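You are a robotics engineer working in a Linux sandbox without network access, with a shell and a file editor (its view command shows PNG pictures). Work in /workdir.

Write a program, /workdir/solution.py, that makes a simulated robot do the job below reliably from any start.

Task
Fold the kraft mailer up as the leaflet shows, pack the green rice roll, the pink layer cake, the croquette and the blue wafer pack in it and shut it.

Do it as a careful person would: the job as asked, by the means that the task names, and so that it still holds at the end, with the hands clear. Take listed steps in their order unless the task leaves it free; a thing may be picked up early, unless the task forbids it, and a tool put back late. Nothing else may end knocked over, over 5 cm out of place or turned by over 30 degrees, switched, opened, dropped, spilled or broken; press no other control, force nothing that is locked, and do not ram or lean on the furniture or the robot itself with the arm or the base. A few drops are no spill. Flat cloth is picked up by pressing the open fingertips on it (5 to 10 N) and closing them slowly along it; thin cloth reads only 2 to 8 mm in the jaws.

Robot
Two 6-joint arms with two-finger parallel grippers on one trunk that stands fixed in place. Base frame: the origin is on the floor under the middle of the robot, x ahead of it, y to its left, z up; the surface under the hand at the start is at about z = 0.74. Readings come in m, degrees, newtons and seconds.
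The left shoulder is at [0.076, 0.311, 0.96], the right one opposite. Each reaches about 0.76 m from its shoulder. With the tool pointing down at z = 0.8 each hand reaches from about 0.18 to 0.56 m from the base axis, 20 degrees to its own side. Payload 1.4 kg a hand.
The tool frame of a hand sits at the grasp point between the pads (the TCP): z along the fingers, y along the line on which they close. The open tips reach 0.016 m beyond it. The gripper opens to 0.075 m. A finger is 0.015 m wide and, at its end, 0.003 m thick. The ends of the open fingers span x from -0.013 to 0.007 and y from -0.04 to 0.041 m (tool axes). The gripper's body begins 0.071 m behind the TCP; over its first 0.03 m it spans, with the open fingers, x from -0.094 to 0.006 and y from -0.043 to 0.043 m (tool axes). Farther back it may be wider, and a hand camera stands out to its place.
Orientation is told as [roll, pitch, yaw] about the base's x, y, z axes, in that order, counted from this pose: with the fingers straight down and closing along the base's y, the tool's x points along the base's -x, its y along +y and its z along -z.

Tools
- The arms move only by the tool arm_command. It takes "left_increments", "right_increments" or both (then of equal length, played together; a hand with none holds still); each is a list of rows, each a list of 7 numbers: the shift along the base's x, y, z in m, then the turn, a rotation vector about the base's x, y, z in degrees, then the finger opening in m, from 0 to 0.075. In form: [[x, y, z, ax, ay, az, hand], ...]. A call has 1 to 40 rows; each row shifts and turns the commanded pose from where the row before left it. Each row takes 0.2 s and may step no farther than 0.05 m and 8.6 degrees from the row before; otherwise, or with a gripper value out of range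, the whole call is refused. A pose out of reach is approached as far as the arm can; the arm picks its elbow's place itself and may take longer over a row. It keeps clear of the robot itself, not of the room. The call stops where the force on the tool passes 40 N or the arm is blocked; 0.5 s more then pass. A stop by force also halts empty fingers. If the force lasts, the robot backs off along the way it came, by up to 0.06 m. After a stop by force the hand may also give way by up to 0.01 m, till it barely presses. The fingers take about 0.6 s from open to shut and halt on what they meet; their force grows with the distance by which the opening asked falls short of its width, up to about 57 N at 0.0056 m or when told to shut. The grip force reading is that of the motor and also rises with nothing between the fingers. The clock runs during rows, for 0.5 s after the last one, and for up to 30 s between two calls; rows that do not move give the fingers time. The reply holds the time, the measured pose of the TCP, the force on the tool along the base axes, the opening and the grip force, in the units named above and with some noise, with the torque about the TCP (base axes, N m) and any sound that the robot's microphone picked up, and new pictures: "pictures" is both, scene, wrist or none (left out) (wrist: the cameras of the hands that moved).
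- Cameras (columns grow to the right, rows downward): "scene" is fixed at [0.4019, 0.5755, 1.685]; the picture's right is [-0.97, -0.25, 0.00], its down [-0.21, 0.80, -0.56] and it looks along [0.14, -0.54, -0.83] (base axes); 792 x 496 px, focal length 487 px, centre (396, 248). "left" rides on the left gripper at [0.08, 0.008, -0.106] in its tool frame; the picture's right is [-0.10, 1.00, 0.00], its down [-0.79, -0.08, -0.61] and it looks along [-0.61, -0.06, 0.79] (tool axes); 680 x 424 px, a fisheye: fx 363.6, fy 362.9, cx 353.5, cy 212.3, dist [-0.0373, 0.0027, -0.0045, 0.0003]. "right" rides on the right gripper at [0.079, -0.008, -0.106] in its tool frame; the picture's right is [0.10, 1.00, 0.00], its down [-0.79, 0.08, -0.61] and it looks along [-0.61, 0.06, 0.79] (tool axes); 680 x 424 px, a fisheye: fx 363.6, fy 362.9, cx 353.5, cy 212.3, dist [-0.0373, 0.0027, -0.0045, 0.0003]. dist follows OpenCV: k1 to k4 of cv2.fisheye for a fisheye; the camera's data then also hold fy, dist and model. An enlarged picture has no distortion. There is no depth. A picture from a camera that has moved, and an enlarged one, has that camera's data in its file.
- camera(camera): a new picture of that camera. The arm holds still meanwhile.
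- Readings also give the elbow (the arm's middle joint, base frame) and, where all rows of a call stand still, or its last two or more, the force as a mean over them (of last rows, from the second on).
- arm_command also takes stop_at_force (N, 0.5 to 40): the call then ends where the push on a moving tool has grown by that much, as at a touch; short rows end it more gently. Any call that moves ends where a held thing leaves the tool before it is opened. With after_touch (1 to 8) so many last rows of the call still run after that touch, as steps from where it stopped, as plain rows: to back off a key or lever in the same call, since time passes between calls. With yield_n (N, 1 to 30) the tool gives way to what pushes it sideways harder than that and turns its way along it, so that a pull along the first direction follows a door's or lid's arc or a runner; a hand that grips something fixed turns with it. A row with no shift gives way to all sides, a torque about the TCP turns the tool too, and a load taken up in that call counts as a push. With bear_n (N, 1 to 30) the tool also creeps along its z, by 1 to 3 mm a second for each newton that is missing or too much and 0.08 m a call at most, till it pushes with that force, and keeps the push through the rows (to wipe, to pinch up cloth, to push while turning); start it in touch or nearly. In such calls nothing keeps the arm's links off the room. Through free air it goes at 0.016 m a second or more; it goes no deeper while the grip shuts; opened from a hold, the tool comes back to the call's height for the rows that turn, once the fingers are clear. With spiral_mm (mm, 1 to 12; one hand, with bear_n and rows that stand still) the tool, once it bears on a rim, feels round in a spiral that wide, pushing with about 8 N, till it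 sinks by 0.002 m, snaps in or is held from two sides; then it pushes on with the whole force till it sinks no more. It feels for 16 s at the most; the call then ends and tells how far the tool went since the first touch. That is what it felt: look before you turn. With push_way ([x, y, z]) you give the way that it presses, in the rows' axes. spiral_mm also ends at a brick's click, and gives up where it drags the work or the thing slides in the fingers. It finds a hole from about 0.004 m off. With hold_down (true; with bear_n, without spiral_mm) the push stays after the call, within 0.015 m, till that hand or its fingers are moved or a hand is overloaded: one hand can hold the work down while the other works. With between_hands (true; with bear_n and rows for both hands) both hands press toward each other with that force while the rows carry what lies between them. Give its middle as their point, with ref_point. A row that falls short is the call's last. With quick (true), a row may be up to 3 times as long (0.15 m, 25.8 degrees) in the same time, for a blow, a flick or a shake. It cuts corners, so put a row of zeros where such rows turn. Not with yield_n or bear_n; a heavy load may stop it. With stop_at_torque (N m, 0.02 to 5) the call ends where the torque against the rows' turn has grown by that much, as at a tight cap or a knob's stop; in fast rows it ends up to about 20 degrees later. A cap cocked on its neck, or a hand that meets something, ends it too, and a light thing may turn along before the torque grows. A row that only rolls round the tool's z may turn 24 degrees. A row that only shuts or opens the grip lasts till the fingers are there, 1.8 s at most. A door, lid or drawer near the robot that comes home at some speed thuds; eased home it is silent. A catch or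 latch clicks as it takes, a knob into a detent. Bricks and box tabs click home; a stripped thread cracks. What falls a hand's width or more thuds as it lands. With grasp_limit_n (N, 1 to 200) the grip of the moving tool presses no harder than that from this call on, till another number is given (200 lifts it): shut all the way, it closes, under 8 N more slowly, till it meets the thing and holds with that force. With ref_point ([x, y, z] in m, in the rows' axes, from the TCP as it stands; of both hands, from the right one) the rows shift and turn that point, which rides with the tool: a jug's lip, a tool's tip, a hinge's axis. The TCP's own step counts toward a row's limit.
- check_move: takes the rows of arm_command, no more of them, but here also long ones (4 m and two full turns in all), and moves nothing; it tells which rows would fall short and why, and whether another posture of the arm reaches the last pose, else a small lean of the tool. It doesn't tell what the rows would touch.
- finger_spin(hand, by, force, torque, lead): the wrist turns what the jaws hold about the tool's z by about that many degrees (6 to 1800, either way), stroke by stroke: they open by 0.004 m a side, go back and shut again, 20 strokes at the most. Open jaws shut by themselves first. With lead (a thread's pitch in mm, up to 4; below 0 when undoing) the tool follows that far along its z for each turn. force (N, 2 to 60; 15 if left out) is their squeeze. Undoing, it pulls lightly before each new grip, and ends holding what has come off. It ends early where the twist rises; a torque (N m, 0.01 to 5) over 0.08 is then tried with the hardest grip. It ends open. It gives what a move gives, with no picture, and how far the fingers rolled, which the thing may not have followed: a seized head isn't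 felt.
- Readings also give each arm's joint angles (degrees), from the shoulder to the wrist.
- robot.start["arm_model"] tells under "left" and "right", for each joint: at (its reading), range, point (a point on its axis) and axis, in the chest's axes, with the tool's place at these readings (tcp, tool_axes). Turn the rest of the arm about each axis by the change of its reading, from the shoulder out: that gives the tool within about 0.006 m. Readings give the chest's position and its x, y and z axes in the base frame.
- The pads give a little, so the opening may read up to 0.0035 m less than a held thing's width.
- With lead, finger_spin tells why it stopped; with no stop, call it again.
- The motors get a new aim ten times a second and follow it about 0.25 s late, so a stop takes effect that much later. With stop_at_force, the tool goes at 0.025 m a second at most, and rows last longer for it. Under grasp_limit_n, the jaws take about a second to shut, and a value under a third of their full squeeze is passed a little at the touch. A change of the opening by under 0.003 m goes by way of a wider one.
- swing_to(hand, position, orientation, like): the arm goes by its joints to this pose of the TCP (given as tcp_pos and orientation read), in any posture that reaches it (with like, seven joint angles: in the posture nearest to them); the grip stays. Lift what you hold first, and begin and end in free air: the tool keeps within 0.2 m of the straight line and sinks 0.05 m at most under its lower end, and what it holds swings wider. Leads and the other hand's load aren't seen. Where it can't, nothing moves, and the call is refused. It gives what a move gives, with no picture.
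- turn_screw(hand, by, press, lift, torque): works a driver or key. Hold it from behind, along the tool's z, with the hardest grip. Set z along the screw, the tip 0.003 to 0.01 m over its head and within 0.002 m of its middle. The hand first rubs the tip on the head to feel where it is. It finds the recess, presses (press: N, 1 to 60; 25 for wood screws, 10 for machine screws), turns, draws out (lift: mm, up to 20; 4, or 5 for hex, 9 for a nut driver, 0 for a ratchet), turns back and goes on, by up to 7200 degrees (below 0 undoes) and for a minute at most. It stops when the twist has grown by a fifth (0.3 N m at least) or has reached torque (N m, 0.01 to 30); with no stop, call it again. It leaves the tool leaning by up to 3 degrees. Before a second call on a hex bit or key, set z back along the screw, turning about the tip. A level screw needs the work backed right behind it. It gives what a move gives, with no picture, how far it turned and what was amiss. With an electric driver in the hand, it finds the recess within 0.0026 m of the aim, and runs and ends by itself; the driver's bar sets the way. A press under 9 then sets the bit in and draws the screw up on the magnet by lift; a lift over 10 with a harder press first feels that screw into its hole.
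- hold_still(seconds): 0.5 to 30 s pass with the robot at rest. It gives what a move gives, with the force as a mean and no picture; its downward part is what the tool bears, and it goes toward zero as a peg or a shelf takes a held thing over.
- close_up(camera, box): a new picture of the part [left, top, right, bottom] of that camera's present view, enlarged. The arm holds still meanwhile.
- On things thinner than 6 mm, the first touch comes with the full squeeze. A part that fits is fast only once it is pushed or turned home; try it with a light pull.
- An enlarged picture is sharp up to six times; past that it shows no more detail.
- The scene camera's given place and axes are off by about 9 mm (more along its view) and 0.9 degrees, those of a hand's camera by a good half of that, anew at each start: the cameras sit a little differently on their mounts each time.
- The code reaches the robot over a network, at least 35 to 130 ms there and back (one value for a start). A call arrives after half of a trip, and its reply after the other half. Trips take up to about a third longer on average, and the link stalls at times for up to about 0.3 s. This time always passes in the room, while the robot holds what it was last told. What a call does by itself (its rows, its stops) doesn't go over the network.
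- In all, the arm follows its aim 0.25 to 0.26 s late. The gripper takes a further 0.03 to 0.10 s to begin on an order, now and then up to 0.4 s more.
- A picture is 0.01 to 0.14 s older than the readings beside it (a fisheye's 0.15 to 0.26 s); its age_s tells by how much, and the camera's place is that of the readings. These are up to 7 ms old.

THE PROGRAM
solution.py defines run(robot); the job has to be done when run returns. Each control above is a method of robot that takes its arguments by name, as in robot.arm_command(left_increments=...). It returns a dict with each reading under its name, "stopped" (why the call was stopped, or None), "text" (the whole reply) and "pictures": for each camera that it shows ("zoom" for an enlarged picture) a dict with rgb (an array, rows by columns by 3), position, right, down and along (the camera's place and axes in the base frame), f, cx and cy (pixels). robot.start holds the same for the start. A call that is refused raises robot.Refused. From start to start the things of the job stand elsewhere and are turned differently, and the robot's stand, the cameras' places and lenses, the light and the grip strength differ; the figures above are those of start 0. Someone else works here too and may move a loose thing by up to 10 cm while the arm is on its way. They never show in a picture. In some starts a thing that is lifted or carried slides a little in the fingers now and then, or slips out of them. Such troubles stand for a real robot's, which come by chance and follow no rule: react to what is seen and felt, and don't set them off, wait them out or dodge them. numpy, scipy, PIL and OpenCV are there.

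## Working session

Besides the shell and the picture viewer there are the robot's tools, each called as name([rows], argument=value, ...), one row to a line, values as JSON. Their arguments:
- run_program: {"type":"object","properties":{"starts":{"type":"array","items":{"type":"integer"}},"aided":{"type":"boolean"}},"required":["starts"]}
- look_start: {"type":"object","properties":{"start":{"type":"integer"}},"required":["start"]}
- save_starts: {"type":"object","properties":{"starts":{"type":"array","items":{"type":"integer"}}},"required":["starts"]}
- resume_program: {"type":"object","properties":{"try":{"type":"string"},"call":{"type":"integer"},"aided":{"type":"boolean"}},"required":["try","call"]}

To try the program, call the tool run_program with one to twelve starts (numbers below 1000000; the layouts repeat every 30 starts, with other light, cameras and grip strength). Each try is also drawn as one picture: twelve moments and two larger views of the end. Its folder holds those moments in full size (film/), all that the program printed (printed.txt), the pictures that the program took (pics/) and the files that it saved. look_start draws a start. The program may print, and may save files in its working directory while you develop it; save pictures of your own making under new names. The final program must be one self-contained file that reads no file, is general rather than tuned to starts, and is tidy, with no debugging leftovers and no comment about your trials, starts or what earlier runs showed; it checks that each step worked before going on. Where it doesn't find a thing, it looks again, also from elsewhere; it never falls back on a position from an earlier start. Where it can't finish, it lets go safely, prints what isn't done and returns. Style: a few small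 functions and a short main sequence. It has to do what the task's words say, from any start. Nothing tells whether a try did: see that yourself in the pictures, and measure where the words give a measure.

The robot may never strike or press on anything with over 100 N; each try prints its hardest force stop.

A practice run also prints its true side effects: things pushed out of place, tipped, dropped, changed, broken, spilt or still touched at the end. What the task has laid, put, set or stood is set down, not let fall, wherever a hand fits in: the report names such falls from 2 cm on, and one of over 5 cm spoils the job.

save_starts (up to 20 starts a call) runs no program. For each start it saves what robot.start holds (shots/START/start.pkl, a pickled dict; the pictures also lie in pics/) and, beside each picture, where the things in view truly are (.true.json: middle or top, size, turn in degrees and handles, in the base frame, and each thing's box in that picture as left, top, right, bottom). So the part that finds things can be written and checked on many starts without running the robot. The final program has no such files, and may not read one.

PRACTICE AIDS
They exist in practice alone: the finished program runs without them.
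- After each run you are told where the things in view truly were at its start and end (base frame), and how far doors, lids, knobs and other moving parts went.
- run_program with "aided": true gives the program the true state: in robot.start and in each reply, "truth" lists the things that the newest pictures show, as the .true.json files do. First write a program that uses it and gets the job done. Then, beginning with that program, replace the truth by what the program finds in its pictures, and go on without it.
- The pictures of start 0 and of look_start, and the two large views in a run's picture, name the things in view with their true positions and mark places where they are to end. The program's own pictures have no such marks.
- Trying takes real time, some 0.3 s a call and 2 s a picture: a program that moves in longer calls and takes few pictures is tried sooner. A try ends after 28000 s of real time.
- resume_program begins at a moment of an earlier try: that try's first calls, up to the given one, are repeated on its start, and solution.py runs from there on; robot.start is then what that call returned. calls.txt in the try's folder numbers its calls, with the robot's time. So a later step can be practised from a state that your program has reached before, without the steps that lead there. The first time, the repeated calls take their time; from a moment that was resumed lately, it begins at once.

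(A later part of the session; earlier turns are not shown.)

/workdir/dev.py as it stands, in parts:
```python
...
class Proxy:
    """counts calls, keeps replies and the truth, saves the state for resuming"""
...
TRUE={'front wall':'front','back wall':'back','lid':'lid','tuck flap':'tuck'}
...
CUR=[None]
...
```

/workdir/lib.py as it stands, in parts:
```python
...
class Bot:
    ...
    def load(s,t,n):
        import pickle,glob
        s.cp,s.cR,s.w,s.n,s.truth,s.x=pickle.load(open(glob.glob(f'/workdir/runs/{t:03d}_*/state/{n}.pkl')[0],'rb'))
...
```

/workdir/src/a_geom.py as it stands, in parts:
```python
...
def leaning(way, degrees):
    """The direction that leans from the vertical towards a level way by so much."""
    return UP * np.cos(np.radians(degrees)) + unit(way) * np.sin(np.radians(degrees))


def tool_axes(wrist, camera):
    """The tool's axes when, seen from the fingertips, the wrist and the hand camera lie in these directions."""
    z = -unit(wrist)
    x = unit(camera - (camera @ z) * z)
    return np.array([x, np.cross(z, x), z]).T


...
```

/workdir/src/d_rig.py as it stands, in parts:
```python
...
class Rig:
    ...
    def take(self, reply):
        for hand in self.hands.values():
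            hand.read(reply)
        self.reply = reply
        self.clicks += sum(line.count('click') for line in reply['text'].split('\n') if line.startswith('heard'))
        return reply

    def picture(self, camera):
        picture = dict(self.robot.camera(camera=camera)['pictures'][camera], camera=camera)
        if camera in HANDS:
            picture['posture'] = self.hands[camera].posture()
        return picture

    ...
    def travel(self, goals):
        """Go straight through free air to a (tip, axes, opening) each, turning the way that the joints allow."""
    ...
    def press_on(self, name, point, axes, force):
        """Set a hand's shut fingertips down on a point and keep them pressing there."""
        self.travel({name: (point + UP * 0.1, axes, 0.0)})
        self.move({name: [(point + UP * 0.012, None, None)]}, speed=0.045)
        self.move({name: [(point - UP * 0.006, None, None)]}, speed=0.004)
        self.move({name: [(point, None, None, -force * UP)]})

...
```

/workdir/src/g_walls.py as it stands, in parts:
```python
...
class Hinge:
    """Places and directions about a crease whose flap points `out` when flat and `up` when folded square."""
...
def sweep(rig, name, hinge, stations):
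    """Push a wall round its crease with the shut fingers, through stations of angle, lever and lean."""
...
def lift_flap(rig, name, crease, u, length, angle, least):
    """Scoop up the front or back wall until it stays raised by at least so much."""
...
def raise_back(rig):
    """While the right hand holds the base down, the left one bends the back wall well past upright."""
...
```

```bash
cd /workdir; cat src/j_lid.py src/k_main.py dev.py
```

```text
# ---------------------------------------------------------------- the lid

def follow(rig, angles, poses, speed=0.02):
    """Take creases to new angles, with each hand posed by a function of the card."""
    belief = rig.belief
    end = belief.x.copy()
    end[[belief.index(crease) for crease in angles]] = np.radians(list(angles.values()))
    count = 2 + int(np.abs(end - belief.x).max() / np.radians(10))
    cards = [Card(state) for state in np.linspace(belief.x[belief.CARD], end[belief.CARD], count)[1:]]
    rig.move({name: [pose(card) for card in cards] for name, pose in poses.items()}, speed=speed, turning=6)
    for crease, angle in angles.items():
        belief.expect(crease, angle, 4)
    belief.loosen(3, 1.5)


def lid_hold(rig):
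    return Hold(rig, 'right', 'lid', (53, 196, 0.8), (1.43, 1), (-1, 1.43))


def wing_hinge(card):
    lid = card.R[NAMES.index('lid')]
    return Hinge(card.on('lid', 83.3, 196), lid[:, 0], lid[:, 2])


def wing_path(card, hold):
    """The open hand's way round the right wing: one finger folds it flat, the other backs the lid."""
    hinge, axes = wing_hinge(card), hold.pose(card)[1]
    stations = ((-15, 75, 20), (-20, 34, 20), (0, 32, 20), (30, 32, 32), (60, 32, 43), (90, 32, 45), (110, 32, 38),
                (130, 32, 27), (150, 31, 16), (170, 30, 6))
    return [(hinge.at(angle, lever, 2) - hinge.up * gap / 2000, axes, gap / 1000,
             np.interp(angle, [0, 90, 150], [0, 3, 0]) * hinge.way(angle + 90)) for angle, lever, gap in stations]


def fingertip(panel, point, axes, force):
    """A pose function for shut fingertips that push on the outer face of a panel."""
    k = NAMES.index(panel)
    return lambda card: (card.on(panel, *point), axes, 0.0, force * card.R[k][:, 2])


def right_wing(rig):
    """While the left hand steadies the lid, the right one folds its wing flat and pinches wing and lid together."""
    rig.look(*HANDS, mm=4)
    steady = Hold(rig, 'left', 'lid', (-60, 208), (-1.43, 1), (-1, -1.43), 85)
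    steady.take()
    card, hold = rig.look('right'), lid_hold(rig)
    path = wing_path(card, hold)
    rig.travel({'right': (path[0][0] + card.axes @ [0.02, -0.04, 0.03], *path[0][1:3])})
    rig.move({'right': path[:1]})
    rig.move({'right': path[1:]}, speed=0.015)
    rig.move({'right': [(*hold.pose(card), 0.0)]}, rest=3)
    rig.belief.expect('wing R', 172, 1)
    steady.release()


def left_wing(rig):
    """The left hand pushes its wing in, and the right one lowers the lid until that wing is inside the wall."""
    card = rig.look('left')
    axes = tool_axes(slanted(card, 'left', 55, 0), card.way(-1, 0))
    wing = fingertip('wing L', (-121, 192, -5), axes, 2)
    rig.move({'left': [(card.on('wing L', u, v, -12), axes, 0.0) for u, v in ((-175, 200), (-121, 192))]}, speed=0.04)
    follow(rig, {'wing L': 102}, {'left': wing})
    peek(rig, 'left')  #D
    follow(rig, {'lid': 45}, {'left': wing, 'right': rig.riding('right', 'lid')})
    card = rig.belief.card()
    rig.move({'left': [(card.on('wing L', -121, 192, -20), None, None),
                       (card.on('wing L', -121, 192, -60) + UP * 0.05, None, None)]})
    rig.belief.expect('wing L', 88, 4)


def tuck_in(rig):
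    """The left fingertips bend the tuck and keep it bent while the right hand lowers it behind the front wall."""
    belief, k = rig.belief, NAMES.index('tuck')
    card = belief.card()
    axes = tool_axes(slanted(card, 'left', 25, 28), card.way(-1, 0))
    rig.travel({'left': (card.at(-130, -30, 210), axes, 0.0)})
    card = rig.look(*HANDS)
    keep, first, force = rig.riding('right', 'lid'), card.angle['lid'], np.array([0.0, 0.0, 3.0])
    rig.move({'left': [(card.on('tuck', -5, 280, off), axes, 0.0) for off in (-35, -10)]})
    for lid, tuck in [(first, a) for a in range(10, 111, 10)] + [(46, 114), (52, 113), (58, 111), (64, 108), (72, 103)]:
        belief.expect('lid', lid, 3)
        belief.expect('tuck', tuck, 4)
        card = belief.card()
        goal = card.on('tuck', -5, 233.8 + np.interp(tuck if lid < 46 else 118, [80, 118], [47, 36]), -3)
        for _ in range(3):
            push = card.R[k] @ force
            rig.move({'left': [(goal, axes, 0.0, push)], 'right': [(*keep(card), -push * [1, 1, 0.7])]})
            short = (goal - rig.hands['left'].pose()[0]) @ card.R[k] * [0, 1, 1]
            force = np.clip(force + 200 * short, [0, -4, 0], [0, 4, 12])
            if np.linalg.norm(short) < 0.004:
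                break
        if lid >= 46: peek(rig, 'left', force)  #D
    rig.move({'left': [(card.on('tuck', -5, 264, -25), None, None), (card.at(-20, -85, 135), None, None)],
              'right': [(None, None, None)]})
    belief.expect('tuck', 100, 5)


def shut_lid(rig):
    """The left hand takes the lid over, the right one draws out from under it, and the left one presses it shut."""
    card = rig.belief.card()
    axes = tool_axes(slanted(card, 'left', 20, 0), card.way(-1, 0))
    rig.move({'left': [(card.on('lid', -15, 195, -40), axes, 0.0)]})
    card = rig.look('left')
    finger = fingertip('lid', (-15, 195, -2), axes, 3)
    rig.move({'left': [(card.on('lid', -15, 195, -8), axes, 0.0), finger(card)]}, speed=0.01)
    (tip, grip), (across, along, inward) = rig.hands['right'].aim, card.R[NAMES.index('lid')].T
    pivot = tip + 0.03 * across
    rig.move({'right': [(pivot + spin(along, a) @ (tip - pivot) - up * inward, spin(along, a) @ grip, gap) for a, gap, up in
                        ((0, 0.004, 0), (7, 0.009, 0), (14, 0.018, 0.002), (22, 0.032, 0.005))]}, turning=4)
    peek(rig, 'left')  #D
    tip, grip = rig.hands['right'].aim
    rig.move({'right': [(tip - 0.1 * grip[:, 2], None, None)]}, speed=0.015)
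    rig.belief.expect('wing R', 100, 5)
    rig.park('right')
    rig.look('right', mm=8)
    follow(rig, {'lid': 90, 'tuck': 88}, {'left': finger})
    rig.move({'left': [(None, None, None, -6 * UP)]}, rest=2)
    rig.lift_off('left')
    rig.park('left')
    if rig.look(*HANDS, 'scene').angle['lid'] < 84:
        raise Failed('the lid did not stay shut')


# ---------------------------------------------------------------- the job

STEPS = (lay_out, crease_front, raise_back, turn_round, raise_front, right_ears, left_ears, right_wall, left_wall,
         pack, right_wing, left_wing, tuck_in, shut_lid)


def let_go(rig):
    """Open both hands and draw them back and up."""
    for name, hand in rig.hands.items():
        tip, axes = hand.pose()
        rig.move({name: [(tip, axes, max(hand.opening, 0.012) + 0.012), (tip - 0.08 * axes[:, 2] + 0.03 * UP, None, None)]},
                 speed=0.01, grasp_limit_n=200)


def run(robot):
    rig = Rig(robot)
    for k, step in enumerate(STEPS):
        try:
            step(rig)
        except (Failed, robot.Refused) as trouble:
            let_go(rig)
            print(f'Stopped: {trouble}. Not done:', ', '.join(s.__name__.replace('_', ' ') for s in STEPS[k:]))
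            return
    print('The mailer is folded, packed and shut.')
"""loads the parts of the program into one namespace"""
import glob as _g
for _f in sorted(_g.glob('/workdir/src/*.py')):
    exec(compile(open(_f).read(),_f,'exec'),globals())
np.set_printoptions(precision=1,suppress=True,linewidth=220)
def tag(r,name,key=None):
    p=dict(r['pictures'][key or name],camera=name)
    if name in HANDS: p['q']=np.radians(r[name+'_joint angles'])[Chain.JOINTS]
    return p
def toolR(o): return Rotation.from_euler('xyz',o,degrees=True).as_matrix()@DOWN
def overlay(bel,pic,trace=True):
    im=pic['rgb'].copy(); cam,_=bel.camera(pic); card=bel.card()
    P,_,_=card.rim(); d=P-cam['position']; L=np.linalg.norm(d,axis=1)
    vis=card.hit(cam['position'],d/L[:,None])[1]>L-0.003
    for a in project(cam,P[vis&(d@cam['along']>0.02)]): cv2.circle(im,(int(a[0]),int(a[1])),1,(255,0,0),-1)
    if trace and getattr(bel,'trace',None) is not None:
        for a,g in zip(*bel.trace[1:]): cv2.circle(im,(int(a[0]),int(a[1])),1,(0,255,0) if g else (255,255,0),-1)
    return im
import pickle,os,time
from PIL import Image
class Proxy:
    """counts calls, keeps replies and the truth, saves the state for resuming"""
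    def __init__(s,robot): s.r=robot; s.start=robot.start; s.n=0; s.truth={}; s.seen={}; s.Refused=robot.Refused; s.rig=None; s.note(robot.start)
    def note(s,r):
        if r.get('pictures') and r.get('truth'):
            s.seen={t['name'].replace('kraft mailer ',''):t for t in r['truth']}; s.truth.update(s.seen)
    def __getattr__(s,k):
        if k.startswith('__'): raise AttributeError(k)
        def f(**kw):
            r=getattr(s.r,k)(**kw); s.n+=1; s.note(r)
            os.makedirs('rec',exist_ok=True); pickle.dump(dict(r,call=k,kw=kw),open(f'rec/{s.n:04d}.pkl','wb'))
            odd=[l for l in r['text'].split('\n') if not l.startswith(('stops so far','clock','left_','right_','left joints','right joints','chest'))]
            if k not in('camera','close_up') and (odd or r['stopped']): log('  !',s.n,r['stopped'] or '',' | '.join(odd)[:330])
            return r
        return f
def checkpoint(rig,name=''):
    px=rig.robot; rig.robot=None; os.makedirs('ck',exist_ok=True)
    pickle.dump((rig,px.n,px.truth),open(f'ck/{px.n}.pkl','wb')); rig.robot=px
    if name: print('== ck',px.n,name,'t=%.0f'%rig.reply['clock'])
def begin(robot,resume=None):
    px=Proxy(robot)
    if resume:
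        rig,px.n,px.truth=pickle.load(open(_g.glob(f'/workdir/runs/{resume[0]:03d}_*/ck/{resume[1]}.pkl')[0],'rb')); rig.robot=px
        return rig
    return Rig(px)
def short(n): return ''.join(w[0] for w in n.split())
TRUE={'front wall':'front','back wall':'back','lid':'lid','tuck flap':'tuck'}
for _s,_S in (('left','L'),('right','R')):
    for _a,_b in (('front ear','front ear'),('back ear','back ear'),('outer wall','outer'),('wall top','top'),('inner wall','inner'),('lid wing','wing')): TRUE[f'{_s} {_a}']=f'{_b} {_S}'
def ang(rig):
    s=rig.robot.seen; m=s.get('kraft mailer',{})
    print('    T',m.get('centre'),m.get('yaw'),m.get('tilt'),{TRUE[n]:t['now'] for n,t in s.items() if 'now' in t and abs(t['now'])>0.5})
def adopt(rig,place=False):
    """copy the true crease angles (and place) into the belief"""
    b=rig.belief
    for n,t in rig.robot.seen.items():
        if 'now' in t: b.expect(TRUE[n],t['now'],0.3)
def hold(card,yaw,*tilts):
    """tool down with the camera towards azimuth yaw of the box frame, then tilted about box axes"""
    R=spin(UP,yaw-180)@DOWN
    for ax,d in tilts: R=spin({'u':[1,0,0],'v':[0,1,0],'z':UP}[ax],d)@R
    return card.axes@R
def say(rig,h,tag=''):
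    H=rig.hands[h]; c=rig.belief.card(); p,R=H.pose()
    print(rig.robot.n,tag,h[0],'tip',c.local(p),'aim',c.local(H.aim[0]),'rot',np.degrees(rotvec(R@H.aim[1].T))@c.axes,'F',H.force@c.axes,'w %.1f'%(1000*H.opening),'MISS %.3f'%H.miss if getattr(H,'miss',0)>1e-3 else '')
def see(rig,cam,use=True):
    p=rig.picture(cam); rig.belief.trace=None
    if use=='truth': adopt(rig)
    n=rig.belief.update(p) if use else 0
    os.makedirs('ov',exist_ok=True); Image.fromarray(overlay(rig.belief,p)).save(f'ov/{rig.robot.n:04d}_{cam}.png'); checkpoint(rig)
    return p
def quickstart(robot):
    rig=begin(robot); b=rig.belief; m=rig.robot.truth['kraft mailer']
    b.x[54:57]=[*m['centre'][:2],np.radians(m['yaw'])]; b.loosen(1,0.3)
    b.update(dict(robot.start['pictures']['scene'],camera='scene'))
    rig.move({h:[(np.array([0.36,s*0.16,0.9]),spin(UP,-s*35)@DOWN,0.075)] for h,s in (('left',1),('right',-1))},rest=1)
    for h in HANDS:
        p=rig.picture(h); H=rig.hands[h]
        print(h,b.calibrate_mount(p,H.tcp,H.tool,H.opening),b.update(p))
    return rig
def zoom(rig,h,side=0,half=30):
    H=rig.hands[h]; x=353.5+side*(H.opening/2+0.0016)/0.142*363+(-6 if h=='left' else 6); y=170
    return rig.robot.close_up(camera=h,box=[int(x-half*1.6),int(y-half),int(x+half*1.6),int(y+half)])
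def retruth(rig,cam):
    """look, and put the card where the truth says (mm rounding only)"""
    see(rig,cam,False); adopt(rig); ang(rig)
def line(rig,h,*names,tag=''):
    H=rig.hands[h]; c=rig.belief.card(); p,R=H.pose(); s=rig.robot.seen; inv={v:k for k,v in TRUE.items()}; m=s.get('kraft mailer',{})
    print(rig.robot.n,tag,c.local(p),'F',(H.force@c.axes).round(),[s.get(inv[n],{}).get('now') for n in names],m.get('centre'),m.get('yaw'))
def reach(rig,h,tip,R):
    H=rig.hands[h]; q,m=H.chain.inverse(tip-TIP*R[:,2],R,H.aim_q); _,_,P,_=H.chain.forward(q)
    return 'miss %.3f q %s wrist-dist %.3f'%(m,np.degrees(q).round(),np.linalg.norm(P[3]-P[1]))
_move=Rig.move
def _ckmove(self,*a,**k):
    if isinstance(self.robot,Proxy) and hasattr(self,'reply'): checkpoint(self)
    return _move(self,*a,**k)
Rig.move=_ckmove
_picture=Rig.picture
def _ckpicture(self,*a,**k):
    if isinstance(self.robot,Proxy) and hasattr(self,'reply'): checkpoint(self)
    return _picture(self,*a,**k)
Rig.picture=_ckpicture
def est(rig): c=rig.belief.card(); print('    E',c.origin[:2]*1000,round(c.yaw,1),{k:round(v) for k,v in c.angle.items() if abs(v)>2})
def park(rig,name): rig.travel({name:(np.array([0.36,SIDE[name]*0.25,0.95]),tool_axes(UP,SIDE[name]*LEFT),0.075)})

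# ---- harness for whole runs
import traceback
def log(*a):
    with open('log.txt','a') as f: print(*a,file=f)
def state(rig):
    c=rig.belief.card(); s=rig.robot.seen; m=s.get('kraft mailer'); out=[]
    out.append('E(%.0f,%.0f,%.0f)'%(*c.origin[:2]*1000,c.yaw))
    if m: out.append('T-E(%.0f,%.0f,%.0f)'%(*(np.array(m['centre'][:2])-c.origin[:2])*1000,wrap(m['yaw']-c.yaw))+(' tilt%s'%m['tilt'] if m.get('tilt') else ''))
    T={TRUE[n]:t['now'] for n,t in s.items() if 'now' in t}; last=rig.__dict__.setdefault('last',{})
    for n in CREASES:
        t=T.get(n); e=c.angle[n]
        if t is not None and (abs(t-last.get(n,0))>2.5 or abs(t-e)>7): out.append('%s %.0f/%.0f'%(short(n) if ' ' in n else n,t,e)); last[n]=t
    return ' '.join(out)
_update=Belief.update
CUR=[None]
def _logupdate(self,picture):
    self.trace=None; n=_update(self,picture); rig=CUR[0]
    if rig is not None:
        os.makedirs('ov',exist_ok=True); Image.fromarray(overlay(self,picture)).save(f'ov/{rig.robot.n:04d}_{picture["camera"]}.jpg',quality=88)
        log(rig.robot.n,picture['camera'][0],'%d/%d'%(n,len(self.trace[0]) if self.trace else 0),state(rig))
    return n
Belief.update=_logupdate
PEEK=[True]
def peek(rig,name,*more):
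    if not PEEK[0]: return
    p=rig.picture('scene'); H=rig.hands[name]; c=rig.belief.card()
    os.makedirs('ov',exist_ok=True); Image.fromarray(overlay(rig.belief,p,False)).save(f'ov/{rig.robot.n:04d}_peek.jpg',quality=88)
    log(rig.robot.n,'peek',state(rig),'| tip',c.local(H.pose()[0]).round(),'aim',c.local(H.aim[0]).round(),'F',(H.force@c.axes).round(),*more)
_steer=Hand.steer
def _logsteer(self,*a):
    r=_steer(self,*a)
    if self.miss>0.003 and CUR[0] is not None and getattr(self,'told_miss',None)!=CUR[0].robot.n:
        self.told_miss=CUR[0].robot.n; log('  MISS',CUR[0].robot.n,self.name,'%.3f'%self.miss,np.degrees(self.aim_q).round())
    return r
Hand.steer=_logsteer
def whole(robot,resume=None,last=None,peeks=True):
    """resume=(run,start,step name)"""
    PEEK[0]=peeks; names=[s.__name__ for s in STEPS]; first=0
    if resume:
        px=Proxy(robot); rig,px.n,px.truth=pickle.load(open(_g.glob(f'/workdir/runs/{resume[0]:03d}_start{resume[1]}/ck/{resume[2]}.pkl')[0],'rb')); rig.robot=px; first=names.index(resume[2])
    else: rig=begin(robot)
    CUR[0]=rig
    for step in STEPS[first:names.index(last)+1 if last else None]:
        px=rig.robot; rig.robot=None; os.makedirs('ck',exist_ok=True); pickle.dump((rig,px.n,px.truth),open(f'ck/{step.__name__}.pkl','wb')); rig.robot=px
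        log('==',step.__name__,px.n)
        try: step(rig)
        except (Failed,robot.Refused) as e: log('FAILED',e); print('FAILED',step.__name__,e); return
        except Exception: log(traceback.format_exc()); print('ERROR',step.__name__,traceback.format_exc()[-300:]); return
    log('== end',rig.robot.n); print('DONE')
Rig.move=_move; Rig.picture=_picture
```

```bash
cd /workdir; cut -c1-230 runs/072_start0/log.txt
```

```text
== lay_out 0
4 l 133/284 E(466,-25,64) T-E(-2,1,-1)
4 r 154/283 E(465,-20,64) T-E(-1,-4,-1)
4 s 135/282 E(466,-25,64) T-E(-2,1,-1)
survey 0.4276819
table 0.312 -0.272 0.296 0.012
off [-4.3 11.7  0. ] -63.6
12 l 135/282 E(420,-20,22) T-E(-4,3,-0)
12 r 113/283 E(418,-19,22) T-E(-2,2,-0)
12 s 135/283 E(418,-19,22) T-E(-2,2,-0)
survey 0.45625997
off [ 14.7 -51.3   0. ] -22.1
20 l 89/281 E(425,-87,5) T-E(-3,2,-0)
20 r 160/285 E(424,-86,5) T-E(-2,1,-0)
20 s 148/283 E(424,-87,5) T-E(-2,2,-0)
survey 0.45761478
off [-7.1 12.8  0. ] -5.1
== crease_front 20
25 r 152/285 E(424,-87,5) T-E(-1,1,0)
scoop 38
scoop 0
33 r 95/160 E(424,-87,5) T-E(-2,2,0) front 37/37
== raise_back 35
41 l 113/152 E(419,-82,7) T-E(5,2,-1) front 33/36
scoop 1
47 l 130/169 E(419,-83,7) T-E(5,1,-0)
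48 l 134/169 E(419,-83,7) T-E(5,1,-0)
scoop 1
54 l 126/164 E(419,-83,7) T-E(4,0,-0) back 12/10
56 peek E(419,-83,7) T-E(4,0,-0) back 145/10 lid -4/-0 beL -14/0 beR -14/0 | tip [-1. 16. 23.] aim [-0. 14. 12.] F [-2.  5.  8.]
61 l 25/243 E(420,-83,8) T-E(3,-0,-1) back 70/78 lid 0/-0 beL -2/-6 beR -2/-6
62 r 57/152 E(419,-83,8) T-E(4,0,-1)
== turn_round 62
69 l 170/286 E(441,16,-76) T-E(5,-1,0) front 89/89 back 65/67
71 r 5/127 E(440,16,-77) T-E(28,8,3) front 52/55 back 61/67
72 l 48/280 E(448,20,-79) T-E(20,4,5) front 52/60
79 r 249/341 E(427,15,-89) T-E(4,-5,-1) front 90/89
== raise_front 79
85 peek E(427,15,-89) T-E(5,-5,-1) front 163/89 feL -69/1 feR -69/0 | tip [-72.  -5.  22.] aim [-66.   5.  25.] F [ -4. -11.  23.]
87 l 146/212 E(423,11,-89) T-E(9,-1,-1) front 84/84 feL -34/-33 feR -35/-34
== right_ears 92
93 r 231/312 E(424,14,-89) T-E(8,-4,-1) front 90/90
96 peek E(424,14,-89) T-E(8,-0,-0) back 54/60 beR 172/-2 | tip [51. 64. 21.] aim [51. 60. 18.] F [ 2. -5.  2.]
98 r 160/313 E(426,15,-88) T-E(6,-1,-1) beR 89/84
101 peek E(426,15,-88) T-E(5,-2,-2) feR 172/-34 | tip [ 51. -48.  23.] aim [ 51. -45.  27.] F [-1.  5. -0.]
103 r 142/291 E(426,17,-89) T-E(5,-4,-1) feR 89/83
== left_ears 105
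106 l 197/264 E(428,18,-90) T-E(5,-5,-0) front 84/86
107 r 144/294 E(429,17,-89) T-E(4,-4,-1) feR 89/82
112 l 196/305 E(431,15,-90) T-E(1,-2,-0) front 90/90 feR 89/82
115 peek E(431,15,-90) T-E(3,-8,-2) back 28/54 beL 172/-2 feR 89/82 | tip [-55.  68.  18.] aim [-51.  63.  18.] F [-2. -6.  3.]
117 l 167/267 E(431,14,-91) T-E(2,-6,-1) beL 89/85 feR 89/82
120 peek E(431,14,-91) T-E(2,-6,-0) feL 171/-33 feR 89/82 | tip [-49. -53.  24.] aim [-51. -45.  27.] F [1. 1. 1.]
122 l 67/208 E(430,15,-90) T-E(3,-7,-1) feL 88/83 feR 89/82
== right_wall 122
129 r 149/309 E(427,10,-90) T-E(7,-2,-1) back 67/91
138 peek E(427,10,-90) T-E(18,-3,3) front 85/90 oR 0/90 tR 0/90 | tip [ 90. -14.  14.] aim [ 89. -15.  10.] F [ 2. -1. 19.] 0.0021 0
142 peek E(427,10,-90) T-E(17,-3,2) feL 90/84 oR 0/90 tR 0/90 | tip [ 90. -16.  13.] aim [ 89. -15.  10.] F [ 3. -2. 22.] 0.0018 0
146 peek E(427,10,-90) T-E(17,-3,2) oR 0/90 tR 0/90 | tip [ 90. -17.  13.] aim [ 89. -15.  10.] F [ 1. -2. 26.] 0.0014 0
150 peek E(427,10,-90) T-E(17,-3,2) oR 0/90 tR 0/90 | tip [ 91. -19.   9.] aim [ 89. -15.  10.] F [ 2. -2. 28.] 0.0017 0
FAILED the tabs of the right wall did not click home
```

```bash
cd /workdir; cut -c1-230 runs/072_start3/log.txt | sed -n '1,400p' | tail -n 150
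```

```text
36 s 233/281 E(372,11,-8) T-E(-1,-1,-1)
survey 0.6028394
off [0.3 2.  0. ] 7.9
44 l 135/280 E(372,10,-8) T-E(-1,-0,-0)
44 r 195/285 E(372,10,-8) T-E(-1,-0,-0)
44 s 235/281 E(372,10,-8) T-E(-1,-0,-0)
survey 0.6062495
off [0.2 2.1 0. ] 7.7
52 l 153/280 E(372,11,-7) T-E(-1,-1,-1)
52 r 197/284 E(372,10,-7) T-E(-1,-0,-1)
52 s 236/281 E(372,10,-7) T-E(-1,-0,-1)
survey 0.61783665
off [0.6 2.3 0. ] 7.4
60 l 143/280 E(372,10,-7) T-E(-1,-0,-1)
60 r 196/285 E(372,10,-7) T-E(-1,-0,-1)
60 s 236/281 E(372,10,-7) T-E(-1,-0,-1)
survey 0.60573
off [0.6 2.2 0. ] 7.4
68 l 145/280 E(372,10,-7) T-E(-1,0,-1)
68 r 189/284 E(372,10,-7) T-E(-1,0,-1)
68 s 235/281 E(372,10,-7) T-E(-1,0,-1)
survey 0.6146987
off [0.6 2.5 0. ] 7.3
76 l 142/279 E(372,11,-7) T-E(-1,-1,-1)
76 r 199/284 E(372,11,-7) T-E(-1,-1,-1)
76 s 235/281 E(372,11,-7) T-E(-1,-1,-1)
survey 0.61231726
off [0.6 1.8 0. ] 7.3
84 l 153/279 E(373,11,-7) T-E(-2,-1,-1)
84 r 198/284 E(373,11,-7) T-E(-2,-1,-1)
84 s 237/281 E(373,11,-7) T-E(-2,-1,-1)
survey 0.6136237
off [0.4 1.6 0. ] 7.3
92 l 150/279 E(373,11,-7) T-E(-2,-1,-1)
92 r 200/285 E(373,11,-7) T-E(-2,-1,-1)
92 s 238/281 E(373,11,-7) T-E(-2,-1,-1)
survey 0.6064822
off [0.7 1.5 0. ] 6.9
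== crease_front 92
97 r 147/285 E(374,6,-7) T-E(-1,-1,-1)
scoop 38
scoop 3
105 r 89/158 E(373,9,-8) T-E(-1,0,-1) front 37/37
== raise_back 107
113 l 118/162 E(371,12,-7) T-E(4,3,-1) front 32/37
scoop 0
119 l 118/165 E(370,12,-8) T-E(6,2,-0) back 14/12
  MISS 119 left 0.004 [-20.  57.  67.  88.  43. -42.]
  ! 120  the right forearm leant on something, up to 4 N
121 peek E(370,12,-8) T-E(6,2,-0) back 148/12 lid -13/-0 beL -20/-0 beR -20/1 | tip [-5. 11. 29.] aim [ 0. 14. 12.] F [-7.  5. 13.]
  ! 122  the right forearm leant on something, up to 6 N
126 l 44/235 E(372,14,-8) T-E(4,-0,-0) back 72/73 lid 0/-4 beL -7/-6 beR -7/-6
127 r 42/150 E(373,14,-7) T-E(3,-0,-1)
== turn_round 127
134 l 92/287 E(434,100,-75) T-E(2,-7,-1) front 90/89 back 66/69
136 r 58/123 E(442,101,-73) T-E(22,-9,-2) front 52/63 back 63/67
137 l 15/285 E(446,99,-73) T-E(18,-7,-2) front 52/62
144 r 226/352 E(421,94,-90) T-E(4,-5,-1) front 89/90
== raise_front 144
150 peek E(421,94,-90) T-E(4,-5,-1) front 155/90 feL -41/1 feR -41/1 | tip [-69.  -9.  26.] aim [-66.   5.  25.] F [ -3. -10.  25.]
152 l 144/215 E(417,93,-90) T-E(8,-4,-1) front 81/82 feL -23/-22 feR -23/-24
157 peek E(417,93,-90) T-E(8,-4,-1) front 159/90 feL -60/-22 feR -60/-24 | tip [-68.  -1.  25.] aim [-66.   5.  25.] F [-2. -8. 23.]
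159 l 96/213 E(417,93,-90) T-E(8,-4,-1) front 88/88 feL -29/-27 feR -29/-29
== right_ears 164
165 r 174/303 E(418,96,-90) T-E(7,-6,-2)
168 peek E(418,96,-90) T-E(7,-3,0) back 60/64 beR 166/-5 | tip [50. 58. 22.] aim [51. 58. 18.] F [ 3. -6.  2.]
170 r 156/316 E(419,99,-89) T-E(5,-6,-2) beR 85/84
173 peek E(419,99,-89) T-E(3,-7,-3) feR 172/-28 | tip [ 49. -49.  26.] aim [ 51. -45.  27.] F [-1.  5. -0.]
175 r 130/272 E(418,99,-91) T-E(4,-7,-1) feR 90/84
== left_ears 177
178 l 150/269 E(417,101,-90) T-E(5,-9,-1)
179 r 131/276 E(417,100,-90) T-E(5,-8,-1) feR 90/82
184 l 161/309 E(414,99,-91) T-E(4,-8,-1) feR 90/82
  MISS 184 left 0.015 [ -10.   21.  112.   36.   58. -118.]
  MISS 185 left 0.006 [  -2.   34.  122.    5.   49. -118.]
187 peek E(414,99,-91) T-E(7,-13,-3) front 91/90 back 50/59 beL 165/-6 feR 90/82 | tip [-49.  59.  21.] aim [-51.  60.  18.] F [-2. -5.  0.]
  MISS 187 left 0.012 [  -4.   25.  127.   10.   49. -118.]
189 l 121/247 E(416,96,-92) T-E(4,-10,-2) beL 85/86 feR 90/82
  MISS 189 left 0.022 [  -9.   15.  125.   29.   51. -118.]
192 peek E(416,96,-92) T-E(4,-9,-1) feL 172/-27 feR 90/82 | tip [-46. -53.  27.] aim [-51. -44.  27.] F [-1.  3. -1.]
194 l 108/237 E(415,95,-92) T-E(5,-8,-1) feL 90/84 feR 90/82
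== right_wall 194
201 r 172/304 E(414,92,-92) T-E(4,-5,-1) back 89/90 beL 90/90 feR 90/82
  ! 206 stopped in row 22 (right hand): the held thing left the tool; the commanded pose is now the measured one stopped in row 22 (right hand): the held thing left the tool; the commanded pose is now the measured one
210 peek E(414,92,-92) T-E(7,-3,-1) feR 90/82 beR 90/85 oR 90/90 tR 86/90 iR 94/90 | tip [ 83. -14.   8.] aim [ 89. -15.  10.] F [-2. -0. 12.] 0.0064 0
  ! 213  heard: click, click
214 peek E(414,92,-92) T-E(4,-8,-1) feR 90/82 | tip [ 87. -18.   7.] aim [ 89. -15.  10.] F [ 4. -4. 17.] 0.0059 2
== left_wall 217
218 l 142/303 E(414,90,-91) T-E(2,-10,-2) tilt1 feL 86/84 beL 84/90 feR 90/82 tR 89/90 iR 92/90
  ! 223 stopped in row 22 (left hand): the held thing left the tool; the commanded pose is now the measured one stopped in row 22 (left hand): the held thing left the tool; the commanded pose is now the measured one
  ! 226  heard: click, click
227 peek E(414,90,-91) T-E(4,-10,-3) feL 90/84 beL 90/90 oL 90/90 tL 88/90 iL 92/90 feR 90/82 | tip [-84. -14.   7.] aim [-89. -15.  10.] F [ 3. -2. 14.] 0.0067 2
232 l 145/314 E(412,90,-93) T-E(5,-8,-0) feR 90/82
233 r 150/264 E(413,91,-93) T-E(4,-9,-0)
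234 s 240/298 E(414,90,-93) T-E(3,-8,-0)
== pack 234
pick green rice roll 0.06 (array([424.2, 485. , 753.5]), -21, np.float64(0.91)) [0.44, 0.473, 0.754] 158.0
pick green rice roll 0.026 (array([423.3, 486. , 753.5]), -21, np.float64(0.89)) [0.44, 0.473, 0.754] 158.0
246 l 102/233 E(411,86,-92) T-E(6,-4,-1)
held green rice roll 102 0.0275 (array([ 7.8, -2.8,  6.5]), 87, np.float64(0.98))
252 l 133/280 E(415,84,-93) T-E(6,-5,-2)
packed green rice roll (array([-43.9,  21.4,  12. ]), -89, np.float64(0.92))
pick blue wafer pack 0.06 (array([ 381.5, -353.5,  753.5]), -33, np.float64(0.92)) [0.375, -0.362, 0.753] 146.0
pick blue wafer pack 0.026 (array([ 382. , -356. ,  753.5]), -33, np.float64(0.92)) [0.375, -0.362, 0.753] 146.0
265 r 125/256 E(420,86,-93) T-E(1,-7,-2)
held blue wafer pack 125 0.0317 (array([-4.2, -3.3,  6.5]), 84, np.float64(0.93))
271 r 113/233 E(422,88,-93) T-E(1,-7,-2)
packed blue wafer pack (array([35.8, 26.2, 12. ]), 88, np.float64(0.86))
pick pink layer cake 0.06 (array([391.4, 412.2, 753.5]), -29, np.float64(0.91)) [0.406, 0.401, 0.754] 150.0
pick pink layer cake 0.026 (array([391.4, 412.3, 753.5]), -29, np.float64(0.88)) [0.406, 0.401, 0.754] 150.0
284 l 106/179 E(419,88,-93) T-E(4,-7,-2)
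held pink layer cake 106 0.0315 (array([ 5.1, -1.7,  6.5]), 81, np.float64(0.81))
290 l 118/186 E(421,84,-90) T-E(4,-7,-2)
packed pink layer cake (array([-43.2, -17.6,  12. ]), 90, np.float64(0.94))
pick croquette 0.06 (array([ 432. , -294.4,  753.5]), -43, np.float64(0.97)) [0.427, -0.301, 0.754] 137.0
pick croquette 0.026 (array([ 432.8, -294.8,  753.5]), -43, np.float64(0.97)) [0.427, -0.301, 0.754] 137.0
  MISS 301 right 0.037 [ 49.  70.  25.  84.  90. -41.]
303 r 50/116 E(424,84,-90) T-E(1,-7,-2)
held croquette 50 0.0266 (array([-8.8,  0.7,  6.5]), 90, np.float64(0.83))
  MISS 303 right 0.004 [ 49.  77.  15.  88.  90. -41.]
  MISS 307 right 0.021 [ 49.  72.  22.  85.  90. -41.]
309 r 71/136 E(419,84,-90) T-E(3,-7,-1) front 87/89
packed croquette (array([ 35.3, -20. ,  12. ]), -90, np.float64(0.92))
== right_wing 310
311 l 104/274 E(419,86,-90) T-E(3,-9,-1)
312 r 149/269 E(420,88,-90) T-E(2,-11,-1)
316 r 152/273 E(420,89,-90) T-E(1,-12,-2) tilt1
  MISS 318 right 0.005 [ 17.  43.  94.  22.  38. 118.]
  MISS 319 right 0.023 [ 21.  46.  89.  20.  39. 118.]
  MISS 320 left 0.010 [  -7.   44.   59.   88.   36. -101.]
== left_wing 321
322 l 127/202 E(417,93,-90) T-E(1,-7,-2) wR 172/172
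325 peek E(417,93,-90) T-E(-1,-6,-0) wL 108/102 | tip [-84.  26. 136.] aim [-80.  23. 136.] F [-2.  3. -0.]
  MISS 325 right 0.022 [ 21.  43.  95.  13.  41. 118.]
== tuck_in 327
329 l 196/316 E(410,96,-93) T-E(9,-10,-0) tilt1 lid 43/44
330 r 133/191 E(413,94,-93) T-E(6,-8,-0) tilt1
345 peek E(413,94,-93) T-E(6,-10,-1) tilt1 lid 46/46 tuck 118/114 wL 88/88 | tip [ -8. -35. 113.] aim [ -5. -33. 114.] F [ 1. -1.  2.] [ 0.  -0.7  4.1]
347 peek E(413,94,-93) T-E(3,-8,-0) tilt1 lid 52/52 | tip [-12. -41. 104.] aim [ -5. -39. 104.] F [-1. -1.  5.] [ 0.  -0.8  4.4]
349 peek E(413,94,-93) T-E(1,-7,-0) tilt1 lid 58/58 tuck 122/111 | tip [-12. -44.  94.] aim [ -5. -44.  94.] F [-2. -0.  2.] [ 0.  -0.8  4.5]
351 peek E(413,94,-93) T-E(-1,-7,-0) tilt1 lid 64/64 tuck 127/108 | tip [-12. -47.  84.] aim [ -5. -48.  83.] F [-3. -3.  2.] [ 0.  -0.4  4.3]
353 peek E(413,94,-93) T-E(-3,-7,1) tilt1 lid 72/72 tuck 125/103 | tip [-12. -51.  70.] aim [ -5. -53.  68.] F [-1. -0.  2.] [ 0.  -0.   3.9]
== shut_lid 354
356 l 123/153 E(409,93,-91) T-E(4,-8,-2) tuck 98/101
359 peek E(409,93,-91) T-E(4,-8,-2) wR 139/172 | tip [-16. -14.  89.] aim [-15.  -9.  91.] F [1. 4. 3.]
362 r 173/247 E(409,97,-92) T-E(4,-12,-1) wR 103/100
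367 l 83/233 E(410,97,-91) T-E(3,-12,-2) lid 81/90 tuck 95/88
368 r 152/237 E(408,97,-91) T-E(5,-12,-2) lid 81/90 tuck 95/88
369 s 194/254 E(409,96,-91) T-E(4,-11,-2) lid 81/90 tuck 95/88
== end 369
```

```bash
cd /workdir; cat > solution.py <<'EOF'
from dev import *
def run(robot):
    px=Proxy(robot); rig,px.n,px.truth=pickle.load(open('/workdir/runs/072_start0/ck/raise_back.pkl','rb')); rig.robot=px; CUR[0]=rig
    card = rig.belief.card()
    rig.travel({'left': (card.at(0, 300, 90), tool_axes(leaning(card.way(0, 1), 5), card.way(-1, 0)), 0.04)})
    rig.press_on('right', card.at(0, -28, 1.6), tool_axes(leaning(card.way(0, -1), 45), card.way(-1, 0)), 20)
    lift_flap(rig, 'left', 'back', 0, 232.7, 60, 8)
    card = rig.belief.card(); H=Hinge(card.at(0, 58, 0.8), card.way(0, 1))
    sweep(rig, 'left', H, [(25, 260, 55), (8, 255, 55), (10, 210, 55), (55, 210, 55), (70, 170, 55), (75, 45, 50), (120, 45, 30), (170, 45, 20)])
    def show(tag):
        rig.picture('scene'); s=px.seen; print(tag,'t %.0f'%rig.reply['clock'],{TRUE[n]:t['now'] for n,t in s.items() if 'now' in t and abs(t['now'])>1}, rig.hands['left'].force)
    for hold in (0,10,30,30):
        show('max')
        if hold: rig.take(px.hold_still(seconds=hold)); show('held %d'%hold)
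        sweep(rig, 'left', H, [(170, 45, 20), (70, 45, 35), (55, 60, 45)])
        show('rest')
        rig.take(px.hold_still(seconds=10)); show('rest+10')
        sweep(rig, 'left', H, [(55, 60, 45),(75, 45, 50), (120, 45, 30), (170, 45, 20)])
    sweep(rig, 'left', H, [(170, 45, 20), (70, 45, 35), (55, 60, 45)])
    for _ in range(3): show('end'); rig.take(px.hold_still(seconds=30))
    show('end')
EOF
```

```text
(no output)
```

resume_program(try="072_start0", call=35, aided=true)

```text
start 0: the program crashed; ended at 68 s after 0 calls; force stops 0; side effects: none; picture: runs/073_start0/film.png
truly, at the start (base frame, m): kraft mailer middle [0.464, -0.024, 0.741], turned 63.0 degrees; green rice roll middle [0.519, 0.379, 0.754], turned -67.0 degrees; kraft mailer inside top [0.461, -0.022, 0.742], turned 63.0 degrees; pink layer cake middle [0.595, 0.405, 0.754], turned -76.0 degrees; croquette middle [0.605, -0.408, 0.754], turned 52.0 degrees; blue wafer pack middle [0.539, -0.363, 0.753], turned 61.0 degrees; kraft mailer left wall top middle [0.394, -0.163, 0.741], turned to 0.0 degrees (shut 90.0, open 0.0); kraft mailer left inner wall middle [0.379, -0.193, 0.741], turned to 0.0 degrees (shut 90.0, open 0.0); kraft mailer left outer wall middle [0.409, -0.134, 0.741], turned to -0.0 degrees (shut 90.0, open 0.0); kraft mailer left back ear middle [0.335, -0.087, 0.741], turned to 0.0 degrees (shut 90.0, open 0.0); kraft mailer left front ear middle [0.491, -0.166, 0.741], turned to -0.0 degrees (shut 90.0, open 0.0); kraft mailer left lid wing middle [0.257, -0.039, 0.741], turned to 0.0 degrees (shut 90.0, open 0.0); kraft mailer back wall middle [0.385, 0.016, 0.741], turned to -0.0 degrees (shut 90.0, open 0.0); kraft mailer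 front wall middle [0.544, -0.064, 0.741], turned to 0.0 degrees (shut 90.0, open 0.0); kraft mailer lid middle [0.306, 0.056, 0.741], turned to -0.0 degrees (shut 90.0, open 0.0); snack tray middle [0.557, 0.392, 0.745], turned -71.0 degrees
truly, at the end (base frame, m): kraft mailer middle [0.423, -0.085, 0.741], turned 5.0 degrees; green rice roll middle [0.519, 0.379, 0.754], turned -67.0 degrees; kraft mailer inside top [0.422, -0.081, 0.742], turned 5.0 degrees; pink layer cake middle [0.595, 0.405, 0.754], turned -76.0 degrees; croquette middle [0.605, -0.408, 0.754], turned 52.0 degrees; blue wafer pack middle [0.539, -0.363, 0.753], turned 61.0 degrees; kraft mailer front wall middle [0.43, -0.167, 0.759], turned to 36.9 degrees (shut 90.0, open 0.0); kraft mailer right front ear middle [0.544, -0.156, 0.759], turned to 0.1 degrees (shut 90.0, open 0.0); kraft mailer back wall middle [0.415, 0.004, 0.741], turned to 0.0 degrees (shut 90.0, open 0.0); kraft mailer right outer wall middle [0.545, -0.074, 0.741], turned to 0.0 degrees (shut 90.0, open 0.0); kraft mailer right back ear middle [0.53, 0.012, 0.741], turned to 0.3 degrees (shut 90.0, open 0.0); kraft mailer right wall top middle [0.578, -0.071, 0.741], turned to -0.0 degrees (shut 90.0, open 0.0); kraft mailer left front ear middle [0.315, -0.176, 0.759], turned to 0.1 degrees (shut 90.0, open 0.0); kraft mailer right inner wall middle [0.611, -0.069, 0.741], turned to -0.1 degrees (shut 90.0, open 0.0); kraft mailer left outer wall middle [0.3, -0.096, 0.741], turned to 0.0 degrees (shut 90.0, open 0.0); kraft mailer lid middle [0.407, 0.091, 0.741], turned to -0.0 degrees (shut 90.0, open 0.0)
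truly, parts that move: kraft mailer left wall top turns from 90 (shut) to 0 (open) degrees: 0 at the start, -0.1 to 0 on the way, -0.1 at the end; kraft mailer left inner wall turns from 90 (shut) to 0 (open) degrees: 0 at the start, 0 to 0 on the way, -0 at the end; kraft mailer left outer wall turns from 90 (shut) to 0 (open) degrees: -0 at the start, -0 to 0.1 on the way, 0 at the end; kraft mailer left back ear turns from 90 (shut) to 0 (open) degrees: 0 at the start, 0 to 1.1 on the way, 1 at the end; kraft mailer left front ear turns from 90 (shut) to 0 (open) degrees: -0 at the start, -0 to 0.1 on the way, 0.1 at the end; kraft mailer left lid wing turns from 90 (shut) to 0 (open) degrees: 0 at the start, 0 to 0.6 on the way, 0.6 at the end; kraft mailer back wall turns from 90 (shut) to 0 (open) degrees: -0 at the start, -0 to -0 on the way, 0 at the end; kraft mailer front wall turns from 90 (shut) to 0 (open) degrees: 0 at the start, 0 to 78.9 on the way, 36.9 at the end
Traceback (most recent call last):
  File "solution.py", line 1, in <module>
    from dev import *
ModuleNotFoundError: No module named 'dev'
```

```bash
cd /workdir; sed -i "1i import sys; sys.path.insert(0,'/workdir')" solution.py; head -3 solution.py
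```

```text
import sys; sys.path.insert(0,'/workdir')
from dev import *
def run(robot):
```

resume_program(try="072_start0", call=35, aided=true)

```text
start 0: the program ran to its end; ended at 336 s after 51 calls; force stops 0; side effects: order box is still touched; picture: runs/074_start0/film.png
truly, at the start (base frame, m): kraft mailer middle [0.464, -0.024, 0.741], turned 63.0 degrees; green rice roll middle [0.519, 0.379, 0.754], turned -67.0 degrees; kraft mailer inside top [0.461, -0.022, 0.742], turned 63.0 degrees; pink layer cake middle [0.595, 0.405, 0.754], turned -76.0 degrees; croquette middle [0.605, -0.408, 0.754], turned 52.0 degrees; blue wafer pack middle [0.539, -0.363, 0.753], turned 61.0 degrees; kraft mailer left wall top middle [0.394, -0.163, 0.741], turned to 0.0 degrees (shut 90.0, open 0.0); kraft mailer left inner wall middle [0.379, -0.193, 0.741], turned to 0.0 degrees (shut 90.0, open 0.0); kraft mailer left outer wall middle [0.409, -0.134, 0.741], turned to -0.0 degrees (shut 90.0, open 0.0); kraft mailer left back ear middle [0.335, -0.087, 0.741], turned to 0.0 degrees (shut 90.0, open 0.0); kraft mailer left front ear middle [0.491, -0.166, 0.741], turned to -0.0 degrees (shut 90.0, open 0.0); kraft mailer left lid wing middle [0.257, -0.039, 0.741], turned to 0.0 degrees (shut 90.0, open 0.0); kraft mailer back wall middle [0.385, 0.016, 0.741], turned to -0.0 degrees (shut 90.0, open 0.0); kraft mailer front wall middle [0.544, -0.064, 0.741], turned to 0.0 degrees (shut 90.0, open 0.0); kraft mailer lid middle [0.306, 0.056, 0.741], turned to -0.0 degrees (shut 90.0, open 0.0); snack tray middle [0.557, 0.392, 0.745], turned -71.0 degrees
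truly, at the end (base frame, m): kraft mailer middle [0.422, -0.085, 0.741], turned 7.0 degrees; green rice roll middle [0.519, 0.379, 0.754], turned -67.0 degrees; kraft mailer inside top [0.422, -0.081, 0.742], turned 7.0 degrees; pink layer cake middle [0.595, 0.405, 0.754], turned -76.0 degrees; croquette middle [0.605, -0.408, 0.754], turned 52.0 degrees; kraft mailer front wall middle [0.432, -0.168, 0.757], turned to 32.5 degrees (shut 90.0, open 0.0); kraft mailer back wall middle [0.415, -0.025, 0.772], turned to 86.6 degrees (shut 90.0, open 0.0); kraft mailer lid middle [0.414, -0.02, 0.86], turned to -0.3 degrees (shut 90.0, open 0.0); kraft mailer right lid wing middle [0.521, -0.007, 0.861], turned to 0.3 degrees (shut 90.0, open 0.0); kraft mailer left front ear middle [0.317, -0.18, 0.757], turned to 0.0 degrees (shut 90.0, open 0.0); kraft mailer right back ear middle [0.529, -0.008, 0.77], turned to -9.5 degrees (shut 90.0, open 0.0); kraft mailer left outer wall middle [0.3, -0.099, 0.741], turned to 0.0 degrees (shut 90.0, open 0.0); kraft mailer right front ear middle [0.546, -0.153, 0.757], turned to -0.0 degrees (shut 90.0, open 0.0); kraft mailer left lid wing middle [0.308, -0.032, 0.861], turned to 0.4 degrees (shut 90.0, open 0.0); kraft mailer right outer wall middle [0.544, -0.07, 0.741], turned to 0.0 degrees (shut 90.0, open 0.0); kraft mailer left back ear middle [0.301, -0.035, 0.77], turned to -9.5 degrees (shut 90.0, open 0.0)
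truly, parts that move: kraft mailer left wall top turns from 90 (shut) to 0 (open) degrees: 0 at the start, -0.2 to 0 on the way, -0.2 at the end; kraft mailer left inner wall turns from 90 (shut) to 0 (open) degrees: 0 at the start, 0 to 0 on the way, 0 at the end; kraft mailer left outer wall turns from 90 (shut) to 0 (open) degrees: -0 at the start, -0 to 0.2 on the way, 0 at the end; kraft mailer left back ear turns from 90 (shut) to 0 (open) degrees: 0 at the start, -21.9 to 0.9 on the way, -9.5 at the end; kraft mailer left front ear turns from 90 (shut) to 0 (open) degrees: -0 at the start, -0 to 0.1 on the way, 0 at the end; kraft mailer left lid wing turns from 90 (shut) to 0 (open) degrees: 0 at the start, 0 to 0.6 on the way, 0.4 at the end; kraft mailer back wall turns from 90 (shut) to 0 (open) degrees: -0 at the start, -0 to 147.1 on the way, 86.6 at the end; kraft mailer front wall turns from 90 (shut) to 0 (open) degrees: 0 at the start, 0 to 36.9 on the way, 32.5 at the end
max t 95 {'back': 144.4, 'front': 32.5, 'lid': -3.1, 'back ear R': -12.2, 'back ear L': -12.2} [-4.1  5.3  6.5]
rest t 98 {'front': 32.5, 'back': 69.8} [ 6.1 -2.  -2.2]
rest+10 t 109 {'front': 32.5, 'back': 69.8} [ 1.9 -0.7 -0.3]
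max t 113 {'back': 144.5, 'front': 32.5, 'lid': -3.3, 'back ear R': -12.4, 'back ear L': -12.4} [-5.5  5.6  7.1]
held 10 t 124 {'back': 145.3, 'front': 32.5, 'lid': -4.5, 'back ear R': -14.7, 'back ear L': -14.7} [-3.5  4.2  7.5]
rest t 127 {'front': 32.5, 'back': 84.5} [ 5.9 -2.8 -3.6]
rest+10 t 138 {'front': 32.5, 'back': 84.5} [ 1.9 -0.2  0.2]
max t 142 {'back': 144.8, 'front': 32.5, 'lid': -3.8, 'back ear R': -13.1, 'back ear L': -13.1} [-4.4  5.4  7.3]
held 30 t 173 {'back': 146.2, 'front': 32.5, 'lid': -5.9, 'back ear R': -19.1, 'back ear L': -19.1} [-2.   4.1  7.1]
rest t 176 {'front': 32.5, 'back': 85.8, 'back ear R': -7.8, 'back ear L': -7.8} [ 4.4 -1.7 -1.9]
rest+10 t 187 {'front': 32.5, 'back': 85.8, 'back ear R': -7.8, 'back ear L': -7.8} [ 2.6 -0.9 -1.1]
max t 191 {'back': 146.3, 'front': 32.5, 'lid': -6.2, 'back ear R': -18.3, 'back ear L': -18.3} [0.  1.7 7.6]
held 30 t 222 {'back': 147.1, 'front': 32.5, 'lid': -7.4, 'back ear R': -21.9, 'back ear L': -21.9} [-2.3  3.4  8.2]
rest t 225 {'front': 32.5, 'back': 86.7, 'back ear R': -9.5, 'back ear L': -9.5} [ 4.9 -1.4 -2.4]
rest+10 t 236 {'front': 32.5, 'back': 86.6, 'back ear R': -9.5, 'back ear L': -9.5} [ 1.2 -0.9  0. ]
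end t 243 {'front': 32.5, 'back': 86.7, 'back ear R': -9.6, 'back ear L': -9.6} [ 4.4 -1.6 -1.5]
end t 274 {'front': 32.5, 'back': 86.6, 'back ear R': -9.5} [ 0.8 -0.2 -1.3]
end t 305 {'front': 32.5, 'back': 86.6, 'back ear R': -9.5} [ 1.6 -0.1  0.4]
end t 336 {'front': 32.5, 'back': 86.6, 'back ear R': -9.5} [ 0.9  0.4 -1. ]
```

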